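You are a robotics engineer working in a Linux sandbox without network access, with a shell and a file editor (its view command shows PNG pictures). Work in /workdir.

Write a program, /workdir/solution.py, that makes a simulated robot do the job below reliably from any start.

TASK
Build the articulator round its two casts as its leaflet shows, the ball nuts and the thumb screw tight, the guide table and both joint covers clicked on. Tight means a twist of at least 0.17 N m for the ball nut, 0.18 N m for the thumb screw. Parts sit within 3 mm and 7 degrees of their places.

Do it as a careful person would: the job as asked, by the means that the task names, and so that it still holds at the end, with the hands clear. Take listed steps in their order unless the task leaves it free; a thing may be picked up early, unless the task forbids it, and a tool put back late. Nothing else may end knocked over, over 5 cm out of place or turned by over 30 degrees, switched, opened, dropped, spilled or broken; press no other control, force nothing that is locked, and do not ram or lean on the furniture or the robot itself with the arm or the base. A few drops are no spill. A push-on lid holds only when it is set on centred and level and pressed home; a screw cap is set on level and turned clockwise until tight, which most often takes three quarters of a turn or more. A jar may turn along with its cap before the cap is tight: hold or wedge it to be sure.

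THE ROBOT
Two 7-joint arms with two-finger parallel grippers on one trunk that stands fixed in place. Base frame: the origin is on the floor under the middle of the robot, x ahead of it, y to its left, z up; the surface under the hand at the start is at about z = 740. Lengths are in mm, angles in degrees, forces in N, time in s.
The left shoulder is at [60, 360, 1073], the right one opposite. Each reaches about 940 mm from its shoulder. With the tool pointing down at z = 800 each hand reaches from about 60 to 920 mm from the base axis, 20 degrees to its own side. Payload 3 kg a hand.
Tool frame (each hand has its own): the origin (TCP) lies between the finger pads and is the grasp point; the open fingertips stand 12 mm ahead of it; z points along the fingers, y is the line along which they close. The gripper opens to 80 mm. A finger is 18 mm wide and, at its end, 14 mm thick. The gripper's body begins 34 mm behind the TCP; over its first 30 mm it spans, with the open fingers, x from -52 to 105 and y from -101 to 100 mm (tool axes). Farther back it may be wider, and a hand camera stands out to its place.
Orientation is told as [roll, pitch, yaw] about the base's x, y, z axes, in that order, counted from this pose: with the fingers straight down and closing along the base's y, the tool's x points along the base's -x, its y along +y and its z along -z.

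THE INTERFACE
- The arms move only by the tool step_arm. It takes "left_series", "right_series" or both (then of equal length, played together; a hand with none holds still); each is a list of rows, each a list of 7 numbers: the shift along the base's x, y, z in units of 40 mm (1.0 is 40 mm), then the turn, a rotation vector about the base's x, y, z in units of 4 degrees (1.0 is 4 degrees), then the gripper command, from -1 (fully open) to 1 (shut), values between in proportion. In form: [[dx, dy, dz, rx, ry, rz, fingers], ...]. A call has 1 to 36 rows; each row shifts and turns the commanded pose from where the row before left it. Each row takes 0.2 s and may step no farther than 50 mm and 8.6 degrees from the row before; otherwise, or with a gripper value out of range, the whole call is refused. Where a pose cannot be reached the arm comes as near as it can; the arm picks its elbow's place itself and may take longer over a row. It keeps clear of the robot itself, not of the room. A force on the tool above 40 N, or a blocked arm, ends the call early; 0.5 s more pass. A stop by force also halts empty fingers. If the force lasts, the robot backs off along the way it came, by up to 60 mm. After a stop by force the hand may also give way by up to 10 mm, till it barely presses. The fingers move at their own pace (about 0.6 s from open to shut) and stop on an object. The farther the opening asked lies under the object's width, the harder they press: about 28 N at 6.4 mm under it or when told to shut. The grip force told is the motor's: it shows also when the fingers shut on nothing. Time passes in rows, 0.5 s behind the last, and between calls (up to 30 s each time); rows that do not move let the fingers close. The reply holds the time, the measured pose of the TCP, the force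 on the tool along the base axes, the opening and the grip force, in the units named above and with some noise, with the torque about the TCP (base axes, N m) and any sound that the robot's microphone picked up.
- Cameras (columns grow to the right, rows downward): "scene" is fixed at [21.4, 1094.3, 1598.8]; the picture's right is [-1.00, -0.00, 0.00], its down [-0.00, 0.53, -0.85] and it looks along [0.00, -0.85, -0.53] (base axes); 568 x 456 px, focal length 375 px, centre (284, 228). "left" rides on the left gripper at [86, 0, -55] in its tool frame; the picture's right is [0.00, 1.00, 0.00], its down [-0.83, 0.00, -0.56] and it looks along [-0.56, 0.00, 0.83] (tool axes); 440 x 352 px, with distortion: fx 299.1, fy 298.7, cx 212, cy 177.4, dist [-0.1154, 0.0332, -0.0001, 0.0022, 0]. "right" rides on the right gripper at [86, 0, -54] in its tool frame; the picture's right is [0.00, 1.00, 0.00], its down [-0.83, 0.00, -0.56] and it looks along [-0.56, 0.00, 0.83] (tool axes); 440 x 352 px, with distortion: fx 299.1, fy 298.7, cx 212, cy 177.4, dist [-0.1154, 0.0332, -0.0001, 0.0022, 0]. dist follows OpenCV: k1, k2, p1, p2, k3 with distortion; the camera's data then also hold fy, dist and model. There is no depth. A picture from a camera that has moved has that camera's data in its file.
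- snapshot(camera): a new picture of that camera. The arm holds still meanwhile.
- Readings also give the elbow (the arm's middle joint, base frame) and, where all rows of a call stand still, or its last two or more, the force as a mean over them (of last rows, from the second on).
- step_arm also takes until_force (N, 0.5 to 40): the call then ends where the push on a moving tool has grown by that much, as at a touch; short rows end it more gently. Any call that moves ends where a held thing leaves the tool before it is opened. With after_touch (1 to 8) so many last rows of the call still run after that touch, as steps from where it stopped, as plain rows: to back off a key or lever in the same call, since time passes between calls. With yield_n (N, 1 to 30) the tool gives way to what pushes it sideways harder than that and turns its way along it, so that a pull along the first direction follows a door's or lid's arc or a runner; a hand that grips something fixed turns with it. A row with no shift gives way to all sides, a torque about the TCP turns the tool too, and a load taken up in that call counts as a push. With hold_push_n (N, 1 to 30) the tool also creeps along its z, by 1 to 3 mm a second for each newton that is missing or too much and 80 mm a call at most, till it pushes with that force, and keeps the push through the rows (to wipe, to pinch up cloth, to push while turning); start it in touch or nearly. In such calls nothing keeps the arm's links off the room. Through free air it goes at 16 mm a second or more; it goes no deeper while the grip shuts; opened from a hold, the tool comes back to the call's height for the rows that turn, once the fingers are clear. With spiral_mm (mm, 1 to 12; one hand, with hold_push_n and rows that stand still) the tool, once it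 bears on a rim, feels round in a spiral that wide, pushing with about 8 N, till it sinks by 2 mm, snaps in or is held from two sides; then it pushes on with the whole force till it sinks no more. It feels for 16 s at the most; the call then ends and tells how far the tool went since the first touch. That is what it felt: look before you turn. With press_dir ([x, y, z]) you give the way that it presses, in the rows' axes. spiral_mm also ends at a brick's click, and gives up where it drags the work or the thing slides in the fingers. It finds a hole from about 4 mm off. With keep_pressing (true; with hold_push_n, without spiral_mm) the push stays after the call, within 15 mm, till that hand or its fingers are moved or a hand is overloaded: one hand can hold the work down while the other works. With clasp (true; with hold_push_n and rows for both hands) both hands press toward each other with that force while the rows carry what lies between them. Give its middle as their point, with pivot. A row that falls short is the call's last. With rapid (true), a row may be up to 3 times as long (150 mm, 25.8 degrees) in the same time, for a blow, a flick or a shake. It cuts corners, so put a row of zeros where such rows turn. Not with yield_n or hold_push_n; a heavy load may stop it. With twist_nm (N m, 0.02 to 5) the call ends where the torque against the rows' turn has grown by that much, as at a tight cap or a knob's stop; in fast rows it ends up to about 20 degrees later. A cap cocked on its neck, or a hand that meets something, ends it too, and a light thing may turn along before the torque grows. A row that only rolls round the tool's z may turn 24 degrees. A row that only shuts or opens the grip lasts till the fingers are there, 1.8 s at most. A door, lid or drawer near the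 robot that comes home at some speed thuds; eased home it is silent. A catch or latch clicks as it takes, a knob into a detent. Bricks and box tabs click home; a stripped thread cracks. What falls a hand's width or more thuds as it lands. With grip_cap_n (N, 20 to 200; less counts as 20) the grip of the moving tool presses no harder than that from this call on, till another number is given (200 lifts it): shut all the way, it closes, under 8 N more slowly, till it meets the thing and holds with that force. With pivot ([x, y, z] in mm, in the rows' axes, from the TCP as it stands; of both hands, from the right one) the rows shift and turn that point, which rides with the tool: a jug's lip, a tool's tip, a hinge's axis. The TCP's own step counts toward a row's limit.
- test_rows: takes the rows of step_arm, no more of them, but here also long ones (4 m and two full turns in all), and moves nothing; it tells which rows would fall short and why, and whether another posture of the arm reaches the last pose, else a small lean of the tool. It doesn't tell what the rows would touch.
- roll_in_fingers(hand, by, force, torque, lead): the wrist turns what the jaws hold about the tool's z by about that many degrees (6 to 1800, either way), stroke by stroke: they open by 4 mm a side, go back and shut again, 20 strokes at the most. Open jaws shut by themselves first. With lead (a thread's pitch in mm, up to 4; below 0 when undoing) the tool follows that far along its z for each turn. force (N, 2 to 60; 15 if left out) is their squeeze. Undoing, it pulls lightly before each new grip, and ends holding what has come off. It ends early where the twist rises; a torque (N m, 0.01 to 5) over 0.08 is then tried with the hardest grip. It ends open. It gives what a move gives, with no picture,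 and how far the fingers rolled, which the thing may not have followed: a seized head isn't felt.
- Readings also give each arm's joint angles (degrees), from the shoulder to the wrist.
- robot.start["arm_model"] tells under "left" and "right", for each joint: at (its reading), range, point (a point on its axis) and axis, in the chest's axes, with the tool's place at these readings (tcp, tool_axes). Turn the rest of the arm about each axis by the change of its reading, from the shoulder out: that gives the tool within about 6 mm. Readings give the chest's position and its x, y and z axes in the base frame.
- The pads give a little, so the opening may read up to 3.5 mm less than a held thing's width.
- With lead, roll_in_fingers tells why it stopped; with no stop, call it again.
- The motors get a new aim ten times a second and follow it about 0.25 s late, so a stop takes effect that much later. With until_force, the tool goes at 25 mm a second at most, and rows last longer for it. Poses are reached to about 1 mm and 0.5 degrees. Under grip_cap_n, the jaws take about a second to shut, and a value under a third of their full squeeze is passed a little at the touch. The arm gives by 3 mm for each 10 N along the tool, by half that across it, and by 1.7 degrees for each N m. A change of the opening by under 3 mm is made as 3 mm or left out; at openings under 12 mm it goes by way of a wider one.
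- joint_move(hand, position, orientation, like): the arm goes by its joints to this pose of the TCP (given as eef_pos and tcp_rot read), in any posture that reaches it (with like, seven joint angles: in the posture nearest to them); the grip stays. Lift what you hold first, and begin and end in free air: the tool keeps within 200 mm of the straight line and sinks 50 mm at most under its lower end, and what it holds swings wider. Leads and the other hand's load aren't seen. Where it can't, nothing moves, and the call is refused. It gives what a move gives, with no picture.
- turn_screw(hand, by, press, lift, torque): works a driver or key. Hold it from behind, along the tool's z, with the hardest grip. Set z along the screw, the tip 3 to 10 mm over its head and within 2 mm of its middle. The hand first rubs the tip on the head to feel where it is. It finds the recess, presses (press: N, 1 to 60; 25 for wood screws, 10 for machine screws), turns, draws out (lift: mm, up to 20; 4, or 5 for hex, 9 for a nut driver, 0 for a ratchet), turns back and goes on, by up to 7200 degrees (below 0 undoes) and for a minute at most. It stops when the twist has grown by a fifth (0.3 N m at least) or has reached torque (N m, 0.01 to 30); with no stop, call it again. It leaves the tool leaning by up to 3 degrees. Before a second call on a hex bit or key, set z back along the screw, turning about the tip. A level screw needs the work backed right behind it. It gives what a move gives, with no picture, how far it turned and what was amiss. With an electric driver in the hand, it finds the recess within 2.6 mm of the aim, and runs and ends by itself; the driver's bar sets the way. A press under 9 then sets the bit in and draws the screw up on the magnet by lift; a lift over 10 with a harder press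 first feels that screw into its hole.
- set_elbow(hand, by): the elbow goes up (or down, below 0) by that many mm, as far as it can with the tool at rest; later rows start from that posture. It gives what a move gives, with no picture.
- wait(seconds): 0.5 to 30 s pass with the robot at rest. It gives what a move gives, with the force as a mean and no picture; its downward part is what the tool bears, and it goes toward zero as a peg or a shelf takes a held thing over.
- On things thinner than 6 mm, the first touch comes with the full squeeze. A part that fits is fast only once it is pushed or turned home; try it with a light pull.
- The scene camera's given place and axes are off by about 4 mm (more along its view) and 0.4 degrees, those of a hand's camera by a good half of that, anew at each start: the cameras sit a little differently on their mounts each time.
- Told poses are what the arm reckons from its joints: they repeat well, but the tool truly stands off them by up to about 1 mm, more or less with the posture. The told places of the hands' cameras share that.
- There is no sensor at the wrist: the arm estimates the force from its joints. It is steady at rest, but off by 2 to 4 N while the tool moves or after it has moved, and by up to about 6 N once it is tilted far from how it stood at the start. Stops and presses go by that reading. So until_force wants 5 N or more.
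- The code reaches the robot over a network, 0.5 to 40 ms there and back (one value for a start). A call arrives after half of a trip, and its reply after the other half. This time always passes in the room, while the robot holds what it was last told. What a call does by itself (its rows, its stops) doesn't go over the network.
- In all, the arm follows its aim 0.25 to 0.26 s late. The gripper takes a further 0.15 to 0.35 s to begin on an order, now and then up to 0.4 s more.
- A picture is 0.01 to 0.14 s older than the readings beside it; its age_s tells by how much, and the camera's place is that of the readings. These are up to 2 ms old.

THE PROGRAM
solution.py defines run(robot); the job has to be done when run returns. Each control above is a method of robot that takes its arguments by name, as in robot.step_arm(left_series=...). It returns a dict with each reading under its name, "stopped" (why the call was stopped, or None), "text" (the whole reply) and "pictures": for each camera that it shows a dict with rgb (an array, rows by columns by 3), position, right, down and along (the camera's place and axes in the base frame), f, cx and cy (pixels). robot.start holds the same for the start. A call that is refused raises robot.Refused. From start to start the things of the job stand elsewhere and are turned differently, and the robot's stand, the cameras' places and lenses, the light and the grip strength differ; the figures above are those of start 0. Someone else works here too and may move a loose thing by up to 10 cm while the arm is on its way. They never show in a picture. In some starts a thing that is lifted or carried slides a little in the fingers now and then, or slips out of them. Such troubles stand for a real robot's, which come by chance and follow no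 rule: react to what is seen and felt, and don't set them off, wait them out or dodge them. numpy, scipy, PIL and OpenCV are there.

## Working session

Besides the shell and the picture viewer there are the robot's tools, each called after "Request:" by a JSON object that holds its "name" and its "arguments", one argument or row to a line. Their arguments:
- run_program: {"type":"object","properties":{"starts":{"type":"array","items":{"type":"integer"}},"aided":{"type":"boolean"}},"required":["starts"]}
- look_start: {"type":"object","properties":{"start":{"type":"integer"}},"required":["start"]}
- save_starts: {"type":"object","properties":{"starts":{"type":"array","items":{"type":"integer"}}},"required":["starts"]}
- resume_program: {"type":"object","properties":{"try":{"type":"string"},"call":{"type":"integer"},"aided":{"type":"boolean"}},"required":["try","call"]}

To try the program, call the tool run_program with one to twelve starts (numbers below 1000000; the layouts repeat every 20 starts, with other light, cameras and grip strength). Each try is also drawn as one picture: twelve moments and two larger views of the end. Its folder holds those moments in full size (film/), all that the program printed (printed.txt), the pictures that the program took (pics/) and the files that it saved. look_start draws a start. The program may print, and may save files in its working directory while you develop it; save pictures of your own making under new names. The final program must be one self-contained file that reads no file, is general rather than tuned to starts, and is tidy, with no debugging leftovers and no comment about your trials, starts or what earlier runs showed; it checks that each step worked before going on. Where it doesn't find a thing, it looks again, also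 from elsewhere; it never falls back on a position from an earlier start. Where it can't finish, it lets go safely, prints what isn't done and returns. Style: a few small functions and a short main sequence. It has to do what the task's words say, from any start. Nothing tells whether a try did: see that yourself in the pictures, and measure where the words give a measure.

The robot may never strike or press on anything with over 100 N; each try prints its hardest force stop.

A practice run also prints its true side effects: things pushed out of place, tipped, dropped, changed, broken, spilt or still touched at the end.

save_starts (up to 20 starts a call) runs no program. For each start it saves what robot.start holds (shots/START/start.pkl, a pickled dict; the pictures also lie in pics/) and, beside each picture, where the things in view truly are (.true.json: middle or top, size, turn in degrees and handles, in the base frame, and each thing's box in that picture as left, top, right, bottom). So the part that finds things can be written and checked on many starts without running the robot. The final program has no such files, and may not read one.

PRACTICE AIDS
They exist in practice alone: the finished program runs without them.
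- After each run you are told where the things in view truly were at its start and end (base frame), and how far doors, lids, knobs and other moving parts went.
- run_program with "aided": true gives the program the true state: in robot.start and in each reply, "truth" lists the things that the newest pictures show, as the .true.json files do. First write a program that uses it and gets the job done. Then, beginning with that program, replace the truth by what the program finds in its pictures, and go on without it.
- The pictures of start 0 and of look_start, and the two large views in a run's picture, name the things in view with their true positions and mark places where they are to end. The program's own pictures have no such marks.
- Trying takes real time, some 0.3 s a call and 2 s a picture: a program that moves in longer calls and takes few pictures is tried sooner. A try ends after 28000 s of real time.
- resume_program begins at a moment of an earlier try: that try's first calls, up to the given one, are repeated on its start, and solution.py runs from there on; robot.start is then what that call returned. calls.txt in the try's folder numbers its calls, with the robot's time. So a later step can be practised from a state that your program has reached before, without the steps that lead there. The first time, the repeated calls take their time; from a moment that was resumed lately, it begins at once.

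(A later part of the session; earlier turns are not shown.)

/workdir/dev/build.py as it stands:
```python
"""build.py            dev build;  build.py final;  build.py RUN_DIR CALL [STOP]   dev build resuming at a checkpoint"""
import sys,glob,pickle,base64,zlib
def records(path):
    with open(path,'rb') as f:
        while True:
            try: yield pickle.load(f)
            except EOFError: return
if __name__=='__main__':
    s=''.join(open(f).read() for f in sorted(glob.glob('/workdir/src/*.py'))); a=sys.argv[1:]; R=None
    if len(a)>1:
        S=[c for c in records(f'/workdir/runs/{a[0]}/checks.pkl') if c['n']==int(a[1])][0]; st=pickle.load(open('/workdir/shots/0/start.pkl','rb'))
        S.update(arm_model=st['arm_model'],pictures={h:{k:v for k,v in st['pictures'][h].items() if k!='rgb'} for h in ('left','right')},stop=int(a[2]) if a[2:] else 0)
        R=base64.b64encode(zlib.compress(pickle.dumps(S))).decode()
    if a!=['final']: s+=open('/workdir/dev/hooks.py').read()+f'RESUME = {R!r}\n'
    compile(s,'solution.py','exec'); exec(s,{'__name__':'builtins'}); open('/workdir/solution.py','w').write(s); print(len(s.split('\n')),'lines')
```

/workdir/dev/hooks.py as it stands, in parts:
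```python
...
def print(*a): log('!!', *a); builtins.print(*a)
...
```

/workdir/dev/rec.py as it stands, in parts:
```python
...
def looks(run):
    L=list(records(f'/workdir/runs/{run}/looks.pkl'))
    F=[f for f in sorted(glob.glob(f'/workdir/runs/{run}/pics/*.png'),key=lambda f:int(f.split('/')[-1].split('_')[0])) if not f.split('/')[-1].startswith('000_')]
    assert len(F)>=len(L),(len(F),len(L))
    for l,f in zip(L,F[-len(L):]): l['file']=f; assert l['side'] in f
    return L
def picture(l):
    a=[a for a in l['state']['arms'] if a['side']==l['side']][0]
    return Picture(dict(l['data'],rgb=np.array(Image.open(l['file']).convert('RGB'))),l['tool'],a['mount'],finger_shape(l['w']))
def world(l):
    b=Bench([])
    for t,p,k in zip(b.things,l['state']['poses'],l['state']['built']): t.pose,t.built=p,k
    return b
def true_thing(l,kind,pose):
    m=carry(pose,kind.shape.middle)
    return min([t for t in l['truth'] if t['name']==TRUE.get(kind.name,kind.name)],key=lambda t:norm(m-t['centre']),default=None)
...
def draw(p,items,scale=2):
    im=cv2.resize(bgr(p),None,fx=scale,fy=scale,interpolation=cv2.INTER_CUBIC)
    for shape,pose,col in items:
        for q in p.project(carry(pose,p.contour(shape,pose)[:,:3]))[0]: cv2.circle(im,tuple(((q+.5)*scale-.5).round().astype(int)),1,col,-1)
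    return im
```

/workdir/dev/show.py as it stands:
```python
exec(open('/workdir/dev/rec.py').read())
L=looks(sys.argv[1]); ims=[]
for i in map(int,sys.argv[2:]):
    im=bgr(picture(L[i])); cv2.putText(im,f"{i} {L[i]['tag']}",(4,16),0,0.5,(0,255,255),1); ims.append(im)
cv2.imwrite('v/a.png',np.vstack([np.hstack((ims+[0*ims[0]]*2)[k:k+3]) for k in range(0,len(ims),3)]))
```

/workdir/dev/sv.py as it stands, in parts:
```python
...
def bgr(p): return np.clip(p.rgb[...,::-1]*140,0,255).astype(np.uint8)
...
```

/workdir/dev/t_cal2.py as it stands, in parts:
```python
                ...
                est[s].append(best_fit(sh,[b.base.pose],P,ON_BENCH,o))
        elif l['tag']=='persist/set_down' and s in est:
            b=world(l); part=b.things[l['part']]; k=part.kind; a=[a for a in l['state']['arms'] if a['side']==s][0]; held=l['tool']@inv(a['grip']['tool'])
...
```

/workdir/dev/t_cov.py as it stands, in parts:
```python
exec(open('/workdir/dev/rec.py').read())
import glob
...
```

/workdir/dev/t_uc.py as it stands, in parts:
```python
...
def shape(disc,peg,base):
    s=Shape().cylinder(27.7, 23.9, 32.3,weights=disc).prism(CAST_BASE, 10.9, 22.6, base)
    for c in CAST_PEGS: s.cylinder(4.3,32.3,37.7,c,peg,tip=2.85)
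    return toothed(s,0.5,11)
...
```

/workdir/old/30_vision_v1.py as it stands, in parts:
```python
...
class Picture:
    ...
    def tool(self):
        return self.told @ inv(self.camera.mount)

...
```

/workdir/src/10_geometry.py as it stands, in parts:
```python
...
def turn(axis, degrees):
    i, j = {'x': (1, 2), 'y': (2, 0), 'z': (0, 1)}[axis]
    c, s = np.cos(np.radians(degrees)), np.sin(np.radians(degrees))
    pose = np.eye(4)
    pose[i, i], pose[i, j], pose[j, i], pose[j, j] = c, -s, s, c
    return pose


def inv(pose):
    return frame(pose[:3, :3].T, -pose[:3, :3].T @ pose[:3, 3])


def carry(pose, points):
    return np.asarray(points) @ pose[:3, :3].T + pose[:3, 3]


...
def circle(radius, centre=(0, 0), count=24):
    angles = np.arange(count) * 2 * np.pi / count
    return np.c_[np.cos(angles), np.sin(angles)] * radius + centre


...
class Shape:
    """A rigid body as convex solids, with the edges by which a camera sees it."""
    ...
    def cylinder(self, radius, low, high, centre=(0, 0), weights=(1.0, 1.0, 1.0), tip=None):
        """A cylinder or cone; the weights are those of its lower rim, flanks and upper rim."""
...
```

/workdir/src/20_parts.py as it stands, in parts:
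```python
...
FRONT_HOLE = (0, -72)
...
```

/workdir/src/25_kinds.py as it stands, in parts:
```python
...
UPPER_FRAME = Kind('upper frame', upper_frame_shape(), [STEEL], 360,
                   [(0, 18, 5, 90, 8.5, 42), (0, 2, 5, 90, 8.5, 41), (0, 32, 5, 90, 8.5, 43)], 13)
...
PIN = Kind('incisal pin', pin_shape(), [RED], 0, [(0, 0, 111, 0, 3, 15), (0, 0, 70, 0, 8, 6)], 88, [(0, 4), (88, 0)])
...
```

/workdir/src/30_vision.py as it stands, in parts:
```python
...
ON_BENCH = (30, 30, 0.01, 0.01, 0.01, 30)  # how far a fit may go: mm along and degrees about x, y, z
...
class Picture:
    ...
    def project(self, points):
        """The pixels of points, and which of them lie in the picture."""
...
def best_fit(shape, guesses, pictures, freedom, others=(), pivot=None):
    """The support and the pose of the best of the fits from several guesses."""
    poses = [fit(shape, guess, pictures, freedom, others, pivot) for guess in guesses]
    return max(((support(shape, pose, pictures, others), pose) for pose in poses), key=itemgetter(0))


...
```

```bash
cd /workdir && sed -n 498,514p runs/040_start209/calls.txt; python3 - <<'EOF'
import sys; sys.path.insert(0,'dev')
from build import records
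import numpy as np
for run,a,b in (('040_start209',496,514),('040_start207',549,580)):
    print(run)
    for n,side,P,j,e,h in records(f'runs/{run}/joints.pkl'):
        if a<=n<=b: print(n,side,P[:3,3].round(1),end=' | ')
EOF
OMP_NUM_THREADS=1 python3 dev/show.py 040_start209 152 153 154 155 156 157; cat src/50_bench.py; grep -n "def pin_shape" -A4 src/20_parts.py
```

```text
498 820.7 s snapshot
499 824.4 s step_arm
500 824.4 s snapshot
501 826.2 s step_arm
502 830.6 s step_arm
503 831.8 s step_arm
504 833.7 s step_arm
505 834.9 s step_arm
506 837.0 s step_arm
507 838.7 s step_arm
508 839.4 s step_arm
509 845.3 s step_arm
510 845.3 s snapshot
511 846.8 s step_arm
512 849.1 s step_arm
513 849.8 s step_arm
514 851.2 s step_arm
040_start209
499 right [ 513.4 -210.7  981. ] | 501 right [ 514. -211.  972.] | 502 right [ 515.  -210.8  891.5] | 503 right [ 514.8 -210.   891.5] | 504 right [ 513.4 -210.8  892.9] | 505 right [ 515.3 -211.1  891.6] | 506 right [ 510.8 -210.9  892.7] | 507 right [ 511.3 -210.4  875.5] | 509 right [ 726.2 -483.9  893.3] | 511 right [ 725.8 -484.1  885.2] | 512 right [ 726.2 -484.   853. ] | 040_start207
551 left [516.2 -41.2 979.5] | 553 left [516.5 -41.2 971.4] | 554 left [515.8 -41.6 913.5] | 555 left [516.4 -42.3 913.4] | 556 left [517.1 -41.3 915.4] | 557 left [517.3 -42.2 914.9] | 558 left [515.6 -41.1 916.7] | 559 left [514.8 -41.6 915. ] | 560 left [516.9 -39.8 916.8] | 561 left [517.1 -40.8 915.8] | 562 left [515.9 -42.4 917.5] | 563 left [515.8 -43.  915.1] | 564 left [515.8 -40.3 917.2] | 565 left [515.2 -41.  914.9] | 566 left [517.  -42.  916.8] | 567 left [517.6 -42.5 915.3] | 569 left [516.5 -39.7 917. ] | 571 left [516.8 -39.7 908.4] | 572 left [517.  -40.2 893. ] | 573 left [517.8 -40.1 892. ] | 574 left [517.2 -38.9 893.6] | 575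 left [517.3 -40.  891.1] | 576 left [515.3 -38.4 892.3] | 577 left [515.3 -38.8 876.3] | 580 left [515.  -38.9 920.4] | 

# ---------------------------------------------------------------- what is known of the bench

@dataclass(eq=False)
class Part:
    kind: Kind
    seat: np.ndarray = None
    pose: np.ndarray = None
    built: bool = False
    attached: bool = False  # whether it has been started on its thread

    @property
    def centre(self):
        return carry(self.pose, self.kind.shape.middle)


def all_turns(pose, period):
    return [pose @ turn('z', yaw) for yaw in range(0, 360, period or 15)]


@lru_cache(maxsize=4)
def assembled(parts):
    """The parts in their seats, as one thing."""
    shape = Shape()
    for part in parts:
        shape.join(part.kind.shape, part.seat[:3, 3])
    return Kind('articulator', shape, list({colour for part in parts for colour in part.kind.colours}), 360)


class Bench:
    def __init__(self, arms):
        self.arms = arms   # the one at work comes first
        self.gauge = None  # the arm whose camera last measured the lower frame
        self.base = Part(LOWER_FRAME, np.eye(4), built=True)
        self.parts = [Part(kind, shift(*seat)) for kind, seat in LEAFLET]
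        self.things = [Part(RACK), self.base, *self.parts]
        self.scenery = np.zeros((0, 3))
        self.back = (0,), (np.inf,)  # the leaflets' foot, as its y and x values
        self.surveys = 0

    @property
    def built(self):
        return tuple(thing for thing in self.things if thing.built)

    def others(self, *parts):
        return [(thing.kind.shape, thing.pose) for thing in self.things if thing not in parts and thing.pose is not None]

    def obstacles(self, *parts):
        return np.concatenate([self.scenery] + [carry(pose, shape.skin) for shape, pose in self.others(*parts)])

    def obstacles_to_come(self, part):
        """What will stand about when it is the part's turn."""
        earlier = self.parts[:self.parts.index(part)]
        built = [carry(self.base.pose @ other.seat, other.kind.shape.skin) for other in earlier]
        return np.concatenate([self.obstacles(part, *earlier), *built])

    def note(self, part, pose):
        """Takes down a part's pose. What is built goes along with the lower frame."""
        for thing in self.parts:
            if part is self.base and thing.built:
                thing.pose = pose @ inv(part.pose) @ thing.pose
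        part.pose = pose

    def before_leaflets(self, pose):
        ys, xs = self.back
        return pose[0, 3] < xs[abs(np.subtract(ys, pose[1, 3])).argmin()] - 2

    def search(self, overview, part, least=CREDIBLE):
        """Looks for a part in an overview; for one that has gone astray also on the articulator. Returns whether it shows."""
        things, kind = self.built if part is self.base else (part,), part.kind
        if part is self.base:
            kind = assembled(things)
        elif part.pose is not None and norm((part.centre - self.base.centre)[:2]) < 200:
            floors = {17, part.seat[2, 3], *(thing.kind.shape.heights(thing.seat)[1] for thing in self.built[-5:])}
            kind = replace(kind, rests=[*kind.rests, *itertools.product({tilt for tilt, _ in kind.rests}, floors)])
        merit, pose = overview.find(kind, self.others(*things), self.before_leaflets, CERTAIN if part.pose is None else 1)
        if merit > least:
            self.note(part, pose)
        return merit > least

    def chart(self, pictures):
        """Finds the leaflets, the parts that aren't built in yet, and what else stands about."""
        overview = Overview(pictures, (200, -704), (1000, 576))
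        self.back = overview.grid[0, :, 1], overview.leaflet_foot
        wanted = [thing for thing in self.things if thing is self.base or not thing.built]
        for thing in wanted:
            thing.pose = thing.pose if thing.built else None
        for thing in sorted(wanted, key=lambda thing: -thing.kind.shape.radius):
            self.search(overview, thing, DOUBTFUL if self.surveys else CREDIBLE)
        self.scenery = np.r_[overview.leaflets(), overview.clutter(self.others())]

    def neighbours(self, part, within):
        """The other loose parts that lie within a distance of a part."""
        loose = [other for other in self.parts if other is not part and other.pose is not None and not other.built]
        return [other for other in loose
                if part.kind.shape.distance(carry(inv(part.pose) @ other.pose, other.kind.shape.skin)).min() < within]

    def misfit(self, part):
        """How far a part is from its seat, in mm and in degrees."""
        return part.kind.apart(self.base.pose @ part.seat, part.pose)

    def sits(self, part):
        """Whether a part is in its seat, or on its way down its thread or catch."""
        distance, angle = self.misfit(part)
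        return distance < 13 if part.attached else distance < np.hypot(2.7, part.kind.proud) and angle < 7

    def seats(self, part):
        return all_turns(self.base.pose @ part.seat @ shift(z=part.kind.proud), part.kind.period)

    def spare_places(self, part):
        """Poses at which a part can be put aside, with room all round and in easy reach of both arms."""
        if part.kind is PIN:  # it stands only in its rack
            return all_turns(part.pose, 0)
        spots = np.array(list(itertools.product(range(380, 580, 15), range(-330, 391, 15))))
        room = cKDTree(self.obstacles(part)[:, :2]).query(spots)[0] - part.kind.shape.radius
        too_far = np.max([norm(spots - arm.shoulder[:2]) - 750 for arm in self.arms], axis=0).clip(0)
        spot = spots[np.argmax(np.minimum(room, 70) - too_far - 0.05 * norm(spots - part.centre[:2]))]
        return all_turns(shift(*spot) @ resting(part.kind.shape, part.kind.rests[0][0], 0), 15)
93:def pin_shape():
94-    return Shape().cylinder(7.4, 105, 119.2).cylinder(2.9, 0, 105, weights=(0, 0.5, 0))
95-
96-
97-def screw_shape():
```

View /workdir/v/a.png

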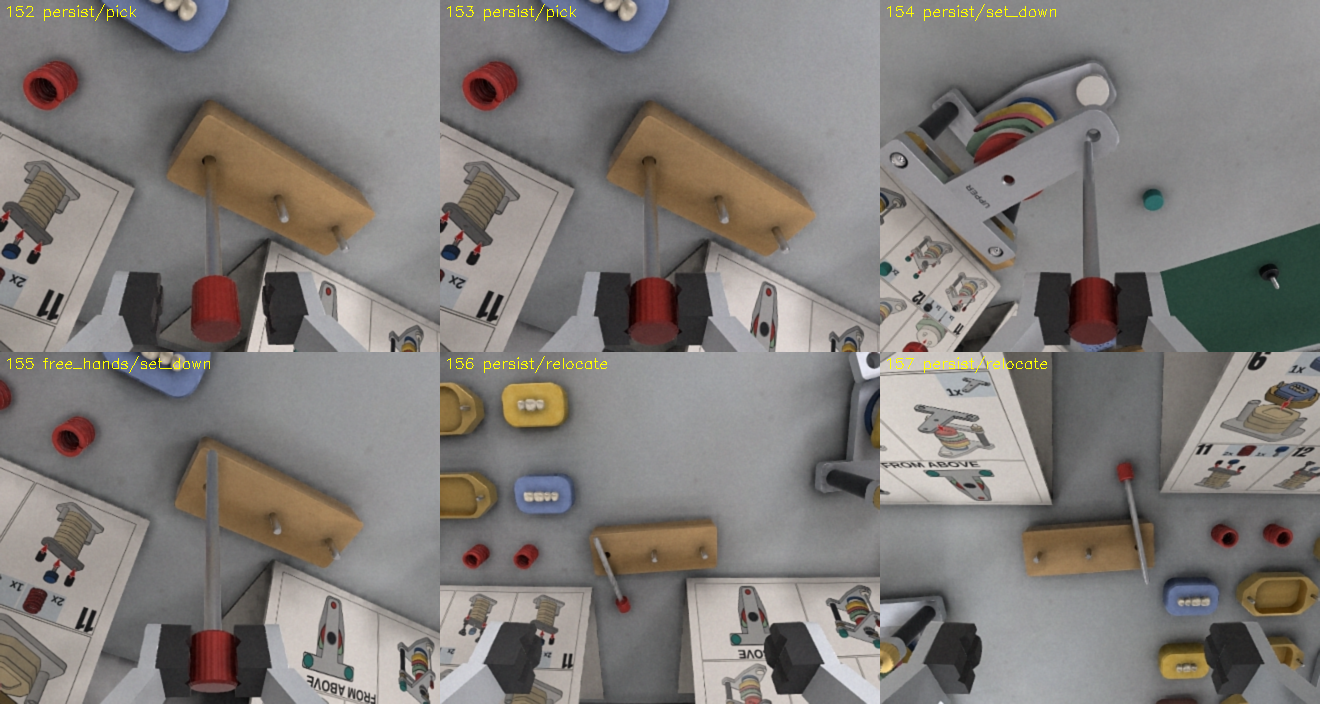

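```bash
cd /workdir && cat > /tmp/a.py <<'EOF'
exec(open('/workdir/dev/rec.py').read())
ims=[]
for run,ids in (('040_start209',(158,)),('040_start207',(154,155,156,168,169))):
    L=looks(run)
    for i in ids:
        im=bgr(picture(L[i])); cv2.putText(im,f"{run[-3:]} {i} {L[i]['tag']}",(4,16),0,0.5,(0,255,255),1); ims.append(im)
cv2.imwrite('v/a.png',np.vstack([np.hstack(ims[:3]),np.hstack(ims[3:])]))
EOF
OMP_NUM_THREADS=1 python3 /tmp/a.py
```

```text
(no output)
```

View /workdir/v/a.png

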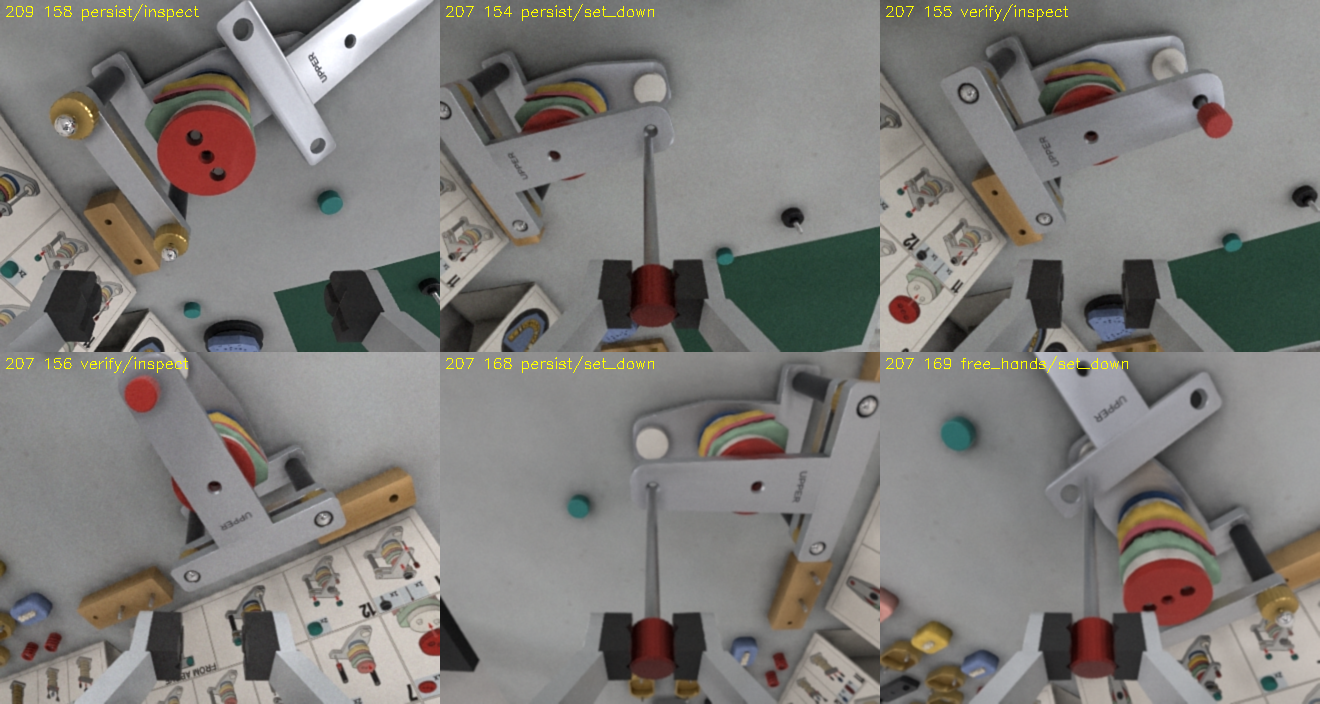

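```bash
cd /workdir
cat > /tmp/a.py <<'EOF'
exec(open('/workdir/dev/rec.py').read())
ims=[]
for run in sorted(glob.glob('/workdir/runs/040_*'))+sorted(glob.glob('/workdir/runs/038_*')):
    run=run.split('/')[-1]; L=looks(run)
    for i,l in enumerate(L):
        if l['tag']=='persist/set_down' and l['part']==14:
            p=picture(l); u,v=p.project(carry(p.tool,np.array([[0,0,114.]])))[0][0].round().astype(int)
            im=cv2.resize(bgr(p)[v-20:v+30,u-18:u+18],None,fx=6,fy=6,interpolation=cv2.INTER_CUBIC)
            q=(p.project(carry(p.tool,np.array([[0,0,114.]])))[0][0]-(u-18,v-20)+.5)*6
            cv2.circle(im,tuple(q.round().astype(int)),2,(0,0,255),-1)
            cv2.putText(im,f"{run[:3]} {run[-3:]} {i}",(4,16),0,0.5,(0,255,255),1); ims.append(im)
ims=(ims+[0*ims[0]]*6)[:18]
cv2.imwrite('v/a.png',np.vstack([np.hstack(ims[k:k+6]) for k in (0,6,12)]))
EOF
OMP_NUM_THREADS=1 python3 /tmp/a.py; cat src/30_vision.py; grep -n "def upper_frame_shape" -A12 src/20_parts.py
```

```text
# ---------------------------------------------------------------- seeing

OPPONENT = np.array([[0.33, 0.34, 0.33], [0.9, -0.9, 0.0], [0.45, 0.45, -0.9]], np.float32)
ON_BENCH = (30, 30, 0.01, 0.01, 0.01, 30)  # how far a fit may go: mm along and degrees about x, y, z
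IN_HAND = (10, 1, 10, 0.05, 20, 0.05)
IN_GROOVE = (0.1, 0.1, 10, 0.01, 0.01, 0.01)
FREE = (30, 30, 30, 30, 30, 30)


class Picture:
    """A hand camera's picture, white-balanced on the grey in it."""

    def __init__(self, data, tool, mount, fingers):
        self.data, self.tool, self.pose, self.fingers = data, tool, tool @ mount, fingers
        self.focal = np.array([data['f'], data.get('fy', data['f'])])
        self.centre = np.array([data['cx'], data['cy']])
        self.dist = np.array(data.get('dist', np.zeros(5)), float)
        rgb = np.asarray(data['rgb'], np.float32)
        self.size = np.array(rgb.shape[1::-1])
        some = rgb[::4, ::4].reshape(-1, 3)
        grey = some[(np.ptp(some, axis=1) < 0.25 * some.max(1)) & (some.max(1) > 0.5 * np.percentile(some, 90))]
        self.rgb = cv2.GaussianBlur(rgb / np.median(grey if len(grey) > 50 else some + 1, axis=0), (0, 0), 0.6)

    def project(self, points):
        """The pixels of points, and which of them lie in the picture."""
        local = carry(inv(self.pose), points)
        depth = np.maximum(local[..., 2], 1)
        x, y = local[..., 0] / depth, local[..., 1] / depth
        r2 = np.minimum(x * x + y * y, 2)
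        k1, k2, p1, p2, k3 = self.dist
        gain = 1 + r2 * (k1 + r2 * (k2 + r2 * k3))
        pixels = np.stack([x * gain + 2 * p1 * x * y + p2 * (r2 + 2 * x * x),
                           y * gain + 2 * p2 * x * y + p1 * (r2 + 2 * y * y)], -1) * self.focal + self.centre
        return pixels, (r2 < 2) & (depth > 1) & (pixels > 2).all(-1) & (pixels < self.size - 3).all(-1)

    def shows(self, points, others=()):
        """Which points are in the picture and not behind the fingers or other things."""
        eye = self.pose[:3, 3]
        seen = self.project(points)[1]
        for shape, pose in [(self.fingers, self.tool)] * bool(self.fingers) + list(others):
            local, local_eye = carry(inv(pose), points), carry(inv(pose), eye)
            near = seen & (norm(np.cross(unit(local - local_eye), shape.middle - local_eye)) < shape.radius)
            if near.any():
                seen[near] = ~shape.hides(local[near], local_eye)
        return seen

    def mask(self, things=()):
        """A picture that is 0 where the fingers or the things are and 1 elsewhere."""
        mask = np.ones(self.rgb.shape[:2], np.uint8)
        for shape, pose in [(self.fingers, self.tool), *things]:
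            for corners in shape.corners:
                pixels, inside = self.project(carry(pose, corners))
                if inside.any():
                    cv2.fillConvexPoly(mask, cv2.convexHull(pixels.round().astype(np.int32)), 0)
        return cv2.erode(mask, np.ones((7, 7), np.uint8))

    def contour(self, shape, pose, others=()):
        lines, open_ = shape.contour(carry(inv(pose), self.pose[:3, 3]))
        lines = lines[open_]
        return lines[self.shows(carry(pose, lines[:, :3]), others)]

    def contrasts(self, lines, pose, reach):
        """Edge contrast at half-pixel steps across the lines; also their pixels and normals."""
        points = carry(pose, lines[:, :3])
        pixels = self.project(points)[0]
        ways = unit(self.project(points + 0.1 * lines[:, 3:6] @ pose[:3, :3].T)[0] - pixels)
        normals = ways[:, ::-1] * (1, -1)
        across = np.arange(-reach - 1, reach + 1.1, 0.5)
        grid = pixels[:, None] + across[:, None] * normals[:, None]
        profile = sum(sample(self.rgb, grid + k * ways[:, None]) for k in (-1, 0, 1)) @ OPPONENT.T / 3
        return norm(profile[:, 2:] - profile[:, :-2]), pixels, normals

    def match(self, lines, pose, reach):
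        """For each point of the lines: the nearest strong edge's pixel, the normal, and a weight."""
        contrast, pixels, normals = self.contrasts(lines, pose, reach)
        before, middle, after = contrast[:, :-2], contrast[:, 1:-1], contrast[:, 2:]
        across = np.arange(-reach, reach + 0.1, 0.5)
        worth = np.where((middle >= before) & (middle > after), clarity(middle), 0)
        best = np.arange(len(lines)), (worth * np.exp(-(across / reach) ** 2)).argmax(1)
        bend = np.minimum((before - 2 * middle + after)[best], -1e-6)
        offset = across[best[1]] + np.clip(0.25 * (before - after)[best] / bend, -0.5, 0.5)
        return pixels + offset[:, None] * normals, normals, worth[best] * lines[:, 6]


def sample(image, pixels):
    pixels = pixels.astype(np.float32)
    return cv2.remap(image, pixels[..., 0], pixels[..., 1], cv2.INTER_CUBIC, borderMode=cv2.BORDER_REPLICATE)


def clarity(contrast):
    return contrast ** 2 / (contrast ** 2 + 0.05 ** 2)


def edge_equations(picture, lines, pose, reach):
    """Weighted offsets of the seen edges from the lines, their rates of change with a shift, and the points."""
    found, normals, weights = picture.match(lines, pose, reach)
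    points = carry(pose, lines[:, :3])
    pixels = picture.project(points + np.r_[np.zeros((1, 3)), 0.01 * np.eye(3)][:, None])[0]
    offsets = ((found - pixels[0]) * normals).sum(1)
    rates = ((pixels[1:] - pixels[0]) * normals).sum(2).T / 0.01
    weights = np.sqrt(weights) / (1 + (2.5 * offsets / reach) ** 2)
    return offsets * weights, rates * weights[:, None], points


def stiffness(freedom):
    return np.diag(1 / np.r_[freedom[:3], np.radians(freedom[3:])] ** 2)


def fit(shape, pose, pictures, freedom=ON_BENCH, others=(), pivot=None):
    """Moves a shape, along and about the axes of a pivot, until its contour lies on the pictures' edges."""
    start = pivot = shift(*pose[:3, 3]) if pivot is None else pivot
    offset = inv(pivot) @ pose
    basis = np.kron(np.eye(2), pivot[:3, :3])
    prior = basis @ stiffness(freedom) @ basis.T
    for count, reach in enumerate((7, 4, 3, 2, 1.5, 1.5)):
        if count % 2 == 0:
            contours = [picture.contour(shape, pivot @ offset, others) for picture in pictures]
        left, right = prior.copy(), prior @ step_between(pivot, start)
        for picture, lines in zip(pictures, contours):
            if len(lines):
                offsets, rates, points = edge_equations(picture, lines, pivot @ offset, reach)
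                rows = np.c_[rates, np.cross(points - pivot[:3, 3], rates)]
                left += rows.T @ rows
                right += rows.T @ offsets
        pivot = moved(pivot, np.linalg.solve(left, right))
    return pivot @ offset


def support(shape, pose, pictures, others=()):
    """The share of a shape's contour that lies on edges in the pictures."""
    found, total = 0.0, 10.0
    for picture in pictures:
        lines = picture.contour(shape, pose, others)
        if len(lines):
            pixels, _, weights = picture.match(lines, pose, 2)
            offsets = norm(pixels - picture.project(carry(pose, lines[:, :3]))[0])
            slack = 0.8 + 80 / norm(picture.pose[:3, 3] - pose[:3, 3])
            found += weights @ np.exp(-(offsets / slack) ** 2)
            total += lines[:, 6].sum()
    return found / total


def best_fit(shape, guesses, pictures, freedom, others=(), pivot=None):
    """The support and the pose of the best of the fits from several guesses."""
    poses = [fit(shape, guess, pictures, freedom, others, pivot) for guess in guesses]
    return max(((support(shape, pose, pictures, others), pose) for pose in poses), key=itemgetter(0))


def swing(shape, pose, axis, picture, others):
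    """By how many degrees a shape stands turned about an upright axis from a pose; 0 unless that shows clearly."""
    lines, yaws = picture.contour(shape, pose, others), np.arange(-20, 20.1, 0.5)
    if len(lines) < 10:
        return 0
    merits = [picture.match(lines, spun(pose, axis, yaw), 1)[2].sum() for yaw in yaws]
    merits = ndimage.gaussian_filter1d(merits, 1.5)
    return yaws[merits.argmax()] * (merits.max() > 1.3 * np.median(merits))
42:def upper_frame_shape():
43-    nose = mirrored([(7, -87.5), (14.5, -84), (17.7, -76), (22.2, 50)])
44-    shape = Shape(2).prism(rounded_bar(69, 45.8, 73.8, 5.3), 0, 9.7).prism(nose, 0, 9.7).welded()
45-    return drilled(drilled(shape, 4.4, 9.7, [FRONT_HOLE, (0, 0)]), 6.4, 9.7, POSTS)
46-
47-
48-def crossbar_shape():
49-    return drilled(Shape(2).prism(rounded_bar(67.1, -11.1, 11.1, 7.4), 0, 9.8), 3.9, 9.8, [(-55, 0), (55, 0)])
50-
51-
52-def lower_plate_shape():
53-    return pegged(drilled(Shape().cylinder(28.7, 0, 8.6), 3.2, 8.6, FRAME_PEGS), 8.6)
54-
```

View /workdir/v/a.png

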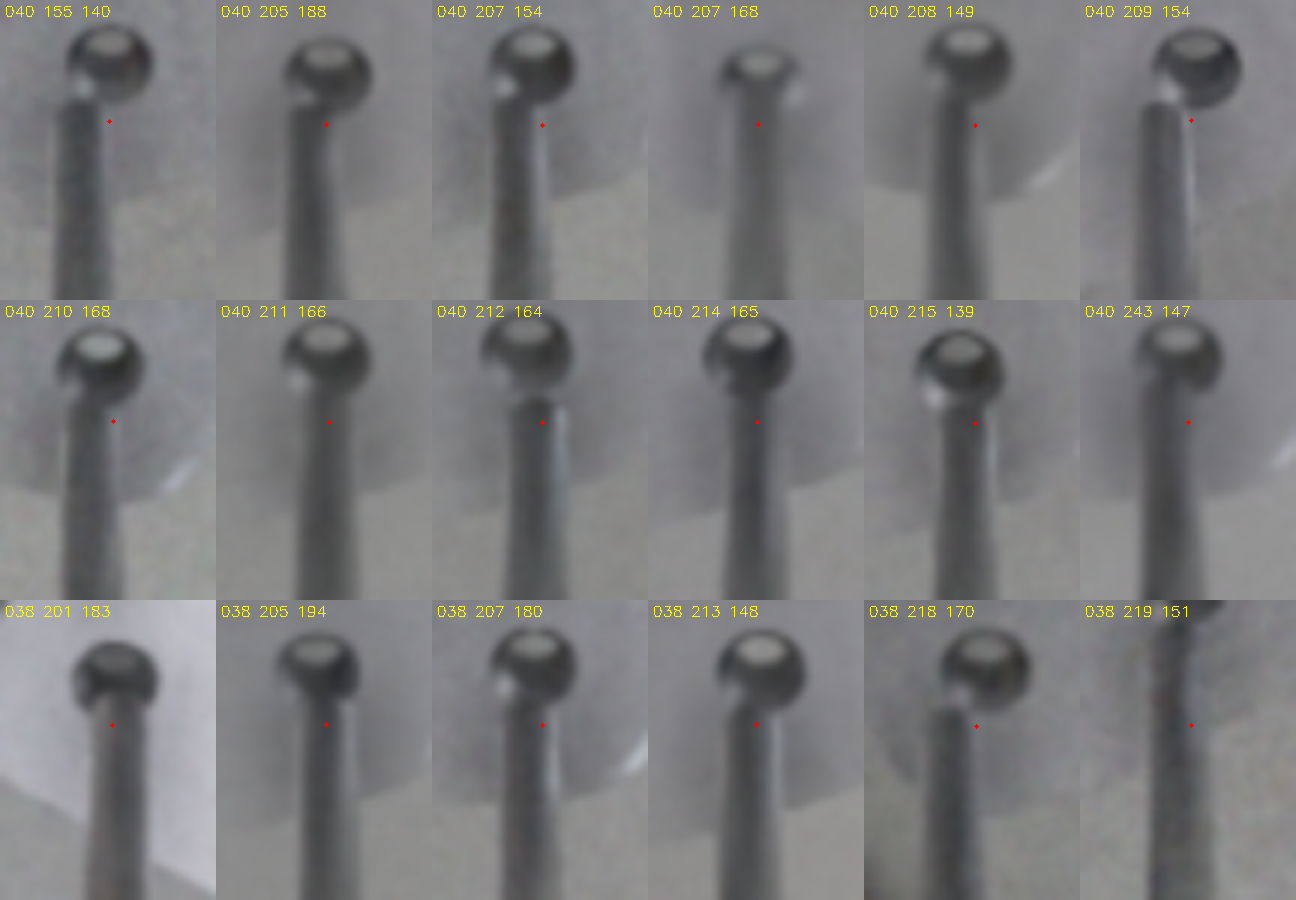

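```bash
cd /workdir
cat > /tmp/a.py <<'EOF'
exec(open('/workdir/dev/rec.py').read())
L=looks('040_start209'); ims=[]
for i,(u,v) in ((155,(211,125)),(156,(165,205)),(157,(262,205))):
    ims.append(cv2.resize(bgr(picture(L[i]))[v-40:v+40,u-22:u+22],None,fx=6,fy=6,interpolation=cv2.INTER_CUBIC))
L=looks('038_start219'); l=L[151]; ims.append(cv2.resize(bgr(picture(l)),(600,480)))
print([a['grip'] and a['grip']['tool'][:3,3] for a in l['state']['arms']])
cv2.imwrite('v/a.png',np.hstack(ims))
EOF
OMP_NUM_THREADS=1 python3 /tmp/a.py; sed -n 140,200p src/10_geometry.py; grep -A7 "==== incisal pin" runs/038_start219/log.txt | tail -3
```

```text
[array([ -0.15,  -0.09, 114.37]), array([-1.52,  0.88, 14.35])]
        return self.solid(list(itertools.product(xs, ys, zs)))

    def edge(self, path, weight=1.0):
        if weight:
            points, ways = along(np.array(path, float), self.spacing)
            self.edges = np.r_[self.edges, np.c_[points, ways, np.full(len(ways), weight)]]
        return self

    def loop(self, outline, z, weight=1.0):
        return self.edge(at_height(np.r_[outline, outline[:1]], z), weight)

    def prism(self, outline, low, high, weights=(0.5, 1.0)):
        self.loop(outline, low, weights[0]).loop(outline, high, weights[1])
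        return self.solid(np.r_[at_height(outline, low), at_height(outline, high)])

    def ring(self, radius, z, centre=(0, 0), weight=1.0):
        return self.loop(circle(radius, centre, 120), z, weight)

    def cylinder(self, radius, low, high, centre=(0, 0), weights=(1.0, 1.0, 1.0), tip=None):
        """A cylinder or cone; the weights are those of its lower rim, flanks and upper rim."""
        tip = tip or radius
        self.ring(radius, low, centre, weights[0]).ring(tip, high, centre, weights[2])
        if weights[1]:
            axis, _ = along(np.array([(*centre, low), (*centre, high)], float), self.spacing)
            radii = np.interp(axis[:, 2], (low, high), (radius, tip))
            self.flanks = np.r_[self.flanks, np.c_[axis, radii, np.full(len(axis), weights[1])]]
        return self.solid(np.r_[at_height(circle(radius, centre), low), at_height(circle(tip, centre), high)])

    def ball(self, radius, z):
        self.balls.append((radius, z))
        ways = np.array([w for w in itertools.product((-1, 0, 1), repeat=3) if any(w)], float)
        return self.solid(unit(ways) * radius + (0, 0, z))

    def join(self, other, offset):
        for corners in other.corners:
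            self.solid(corners + offset)
        self.edges = np.r_[self.edges, other.edges + np.r_[offset, 0, 0, 0, 0]]
        self.flanks = np.r_[self.flanks, other.flanks + np.r_[offset, 0, 0]]
        return self

    def welded(self):
        """Drops the edges along which two of the solids join flush."""
        points, ways = self.edges[:, :3], self.edges[:, 3:6]
        outside = points + np.cross(ways, UP) * 0.7
        seam = (self.distance(outside) < 0.05) & (self.edges[:, 6] <= 1)
        self.edges = self.edges[~seam]
        return self

    @cached_property
    def bounds(self):
        corners = np.concatenate(self.corners)
        return np.array([corners.min(0), corners.max(0)])

    @cached_property
    def middle(self):
        return self.bounds.mean(0)

    @cached_property
    def radius(self):
        return norm(np.concatenate(self.corners) - self.middle).max()

[485 803s p152]   regard 0.35 was 0.31 d [-0.  -0.  -0.2] [-0. -0.  0.]  w 14.2 TRUE d[1.1 0.4 0.2] yaw 0 tilt 1
[485 803s p152]   confirm 0.55
[487 809s p152]   down [ 0.8 -0.   0.2] F [0.5 0.3 3.1]
```

View /workdir/v/a.png

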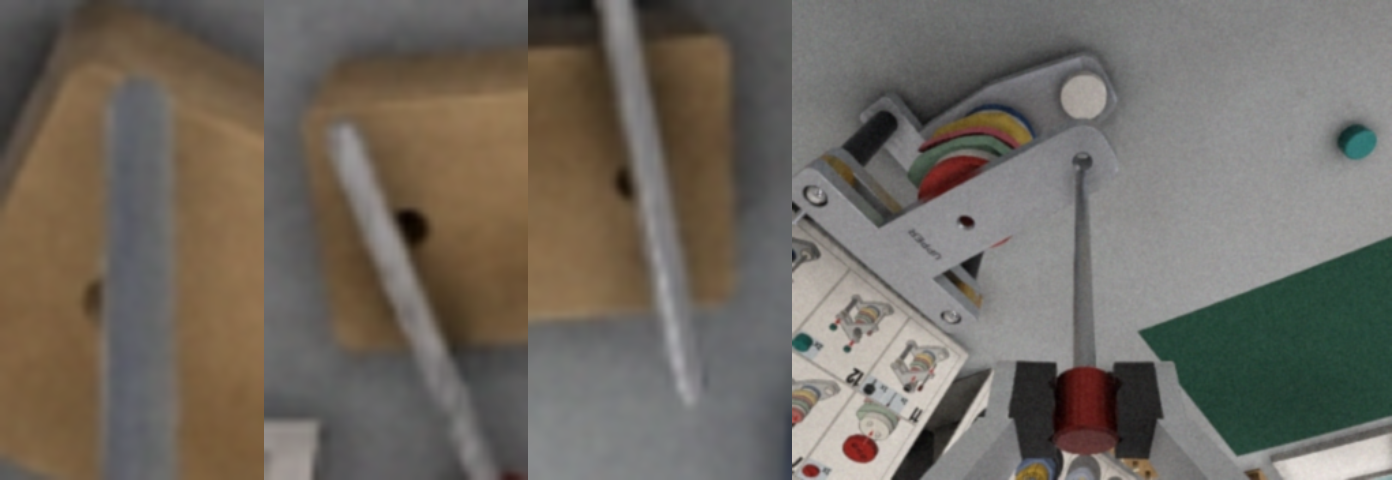

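```bash
cd /workdir && sed -n 200,254p src/10_geometry.py | grep -n "def contour" -A22; cat > dev/t_pin2.py <<'EOF'
exec(open('/workdir/dev/rec.py').read())
ims=[]
tip=Shape(0.5).cylinder(2.9,3,70,weights=(3,0.3,0))
for run in sorted(glob.glob('/workdir/runs/040_*'))+sorted(glob.glob('/workdir/runs/038_*'))+sorted(glob.glob('/workdir/runs/036_*')):
    run=run.split('/')[-1]; L=looks(run)
    for i,l in enumerate(L):
        if l['tag']=='persist/set_down' and l['part']==14:
            p=picture(l); b=world(l); g=[a for a in l['state']['arms'] if a['side']==l['side']][0]['grip']['tool']
            exp=p.tool@inv(g); lid=b.things[13]
            m,seen=best_fit(tip,[p.tool@turn('x',a)@inv(g) for a in (-2,-1,0,1,2)],[p],(0.01,0.01,0.01,3,3,0.01),pivot=p.tool)
            m2,lp=best_fit(lid.kind.shape,[lid.pose],[p],ON_BENCH,[(PIN.shape,seen)])
            hole=carry(lp,np.r_[FRONT_HOLE,9.7]); T=inv(p.tool)
            tp=true_thing(l,PIN,seen); tl=true_thing(l,UPPER_FRAME,lp)
            e=lambda P:((tp['centre']-carry(P,PIN.shape.middle))-(tl['centre']-carry(lp,UPPER_FRAME.shape.middle)))@p.tool[:3,:2] if tp and tl else np.zeros(2)
            print(run[:3],run[-3:],f'{m:.2f} tip',carry(T,seen[:3,3])[:2].round(1),f'{m2:.2f} hole',carry(T,hole)[:2].round(1),'mid err old',e(exp).round(1),'new',e(seen).round(1))
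            u,v=p.project(exp[None,:3,3])[0][0].round().astype(int)
            im=draw(p,[(tip,seen,(0,0,255)),(lid.kind.shape,lp,(0,255,0))],5)[5*(v-28):5*(v+16),5*(u-16):5*(u+16)].copy()
            cv2.putText(im,f"{run[:3]} {run[-3:]}",(4,16),0,0.5,(0,255,255),1); ims.append(im)
ims=(ims+[0*ims[0]]*8)[:32]
cv2.imwrite('v/a.png',np.vstack([np.hstack(ims[k:k+8]) for k in (0,8,16,24)]))
EOF
OMP_NUM_THREADS=1 python3 dev/t_pin2.py
```

```text
39:    def contour(self, eye):
40-        """The edges and silhouette lines that show from a viewpoint."""
41-        view = eye[:2] - self.flanks[:, :2]
42-        spread = np.arccos(np.minimum(self.flanks[:, 3] / np.maximum(norm(view), 1e-6), 1))
43-        steep = norm(view) / np.maximum(norm(eye - self.flanks[:, :3]), 1e-6)
44-        lines = [self.edges]
45-        for side in (-1, 1):
46-            angle = np.arctan2(view[:, 1], view[:, 0]) + side * spread
47-            points = self.flanks[:, :3] + at_height(np.c_[np.cos(angle), np.sin(angle)], 0) * self.flanks[:, 3:4]
48-            lines.append(np.c_[points, np.tile(UP * side, (len(points), 1)), self.flanks[:, 4] * steep])
49-        for radius, z in self.balls:
50-            sight = unit(eye - (0, 0, z))
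51-            across = unit(np.cross(sight, (0.6, 0.8, 0.01)))
52-            spokes = circle(1) @ np.array([across, np.cross(sight, across)])
53-            lines.append(np.c_[spokes * radius + (0, 0, z), np.cross(sight, spokes), np.full(len(spokes), 0.5)])
54-        lines = np.concatenate(lines)
55-        return lines, ~self.hides(lines[:, :3], eye)
040 155 0.59 tip [ 1.1 -2.8] 0.69 hole [-0.  -0.3] mid err old [ 0.4 -2.7] new [-0.1 -1.4]
040 205 0.50 tip [ 1.  -2.1] 0.66 hole [-0.9  0.3] mid err old [ 0.1 -0.9] new [-0.3  0.2]
040 207 0.66 tip [ 2.2 -2.5] 0.66 hole [ 0.6 -0.7] mid err old [ 1.5 -1.6] new [ 0.4 -0.5]
040 207 0.41 tip [1. 0.] 0.60 hole [-1.1  0.1] mid err old [ 2.4 -1.8] new [ 1.9 -1.8]
040 208 0.36 tip [ 1.4 -1.9] 0.63 hole [ 0.7 -0.8] mid err old [ 1.  -0.6] new [0.3 0.4]
040 209 0.65 tip [ 0.9 -2.9] 0.71 hole [-0.8  1. ] mid err old [ 0.3 -0.6] new [-0.1  0.7]
040 210 0.49 tip [ 0.8 -2.2] 0.67 hole [ 0.2 -1.8] mid err old [ 0.6 -1.5] new [ 0.1 -0.5]
040 211 0.45 tip [ 1.9 -0.4] 0.68 hole [ 0.  -0.4] mid err old [-0.2 -0.5] new [-1.1 -0.4]
040 212 0.69 tip [ 1.1 -0.4] 0.68 hole [ 1.6 -1.8] mid err old [ 1.  -0.1] new [0.5 0.1]
040 214 0.45 tip [1.5 0.1] 0.72 hole [ 1. -1.] mid err old [0.3 1.1] new [-0.4  1.1]
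040 215 0.58 tip [ 0.8 -0.6] 0.67 hole [-0.6 -2.1] mid err old [-0.1 -1.1] new [-0.6 -0.8]
040 243 0.51 tip [ 3.8 -2.3] 0.62 hole [ 1.5 -0.9] mid err old [ 1.6 -0.4] new [-0.   0.7]
038 201 0.68 tip [2.4 0.7] 0.76 hole [-1.5  0.9] mid err old [ 1.2 -0.1] new [ 0.  -0.5]
038 205 0.56 tip [0.  0.4] 0.64 hole [-0.6 -0.9] mid err old [ 0.8 -0.2] new [ 0.9 -0.4]
038 207 0.56 tip [-0.6 -1.2] 0.67 hole [ 0.5 -0.8] mid err old [ 0.7 -0.5] new [0.9 0.1]
038 213 0.62 tip [ 1.4 -0.2] 0.67 hole [0.3 1.2] mid err old [-0.2  1. ] new [-1.   1.2]
038 218 0.46 tip [ 0.3 -3.5] 0.61 hole [-0.1  1.4] mid err old [ 0.4 -1.1] new [0.2 0.6]
038 219 0.55 tip [10.5 -1.4] 0.69 hole [10.1 -0.7] mid err old [ 0.4 -0.1] new [0.1 0.5]
038 227 0.51 tip [2.1 0.2] 0.68 hole [-0.3  0.8] mid err old [1.9 1. ] new [0.8 0.9]
036 129 0.61 tip [ 0.9 -1.3] 0.74 hole [-1.9  0.9] mid err old [ 0.1 -0.9] new [-0.3 -0.3]
036 131 0.45 tip [-0.9 -0.1] 0.67 hole [ 0.4 -0.1] mid err old [ 1.5 -1.2] new [ 2.  -1.2]
036 134 0.70 tip [ 1.4 -0.2] 0.66 hole [-0.5  0.5] mid err old [-0.1 -0. ] new [-0.8  0. ]
036 137 0.61 tip [0.6 0.3] 0.72 hole [ 0.8 -0.5] mid err old [ 0.8 -0.6] new [ 0.5 -0.7]
036 139 0.57 tip [ 9.9 -2.2] 0.64 hole [ 9.8 -1.5] mid err old [-0.2 -2. ] new [-0.2 -0.9]
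036 141 0.52 tip [ 2.5 -2.4] 0.68 hole [0.9 0.4] mid err old [ 1.6 -0.6] new [0.4 0.5]
036 146 0.72 tip [ 0.4 -0.5] 0.72 hole [ 0.3 -0.2] mid err old [ 0.7 -0.4] new [ 0.4 -0.2]
036 148 0.47 tip [-1.  0.] 0.69 hole [ 0.5 -0.2] mid err old [0.5 0.9] new [1.  0.9]
036 150 0.63 tip [ 0.4 -2.1] 0.64 hole [ 1.  -0.6] mid err old [-1.  -0.6] new [-1.1  0.4]
036 152 0.73 tip [ 1.  -2.5] 0.70 hole [-0.   0.5] mid err old [ 0.7 -1.2] new [0.2 0. ]
036 155 0.64 tip [ 0.3 -3.2] 0.71 hole [ 0.1 -0.9] mid err old [-0.1 -1.8] new [-0.3 -0.3]
036 156 0.51 tip [-0.7  0.1] 0.69 hole [-0.6 -1.4] mid err old [-0.   0.5] new [0.4 0.4]
```

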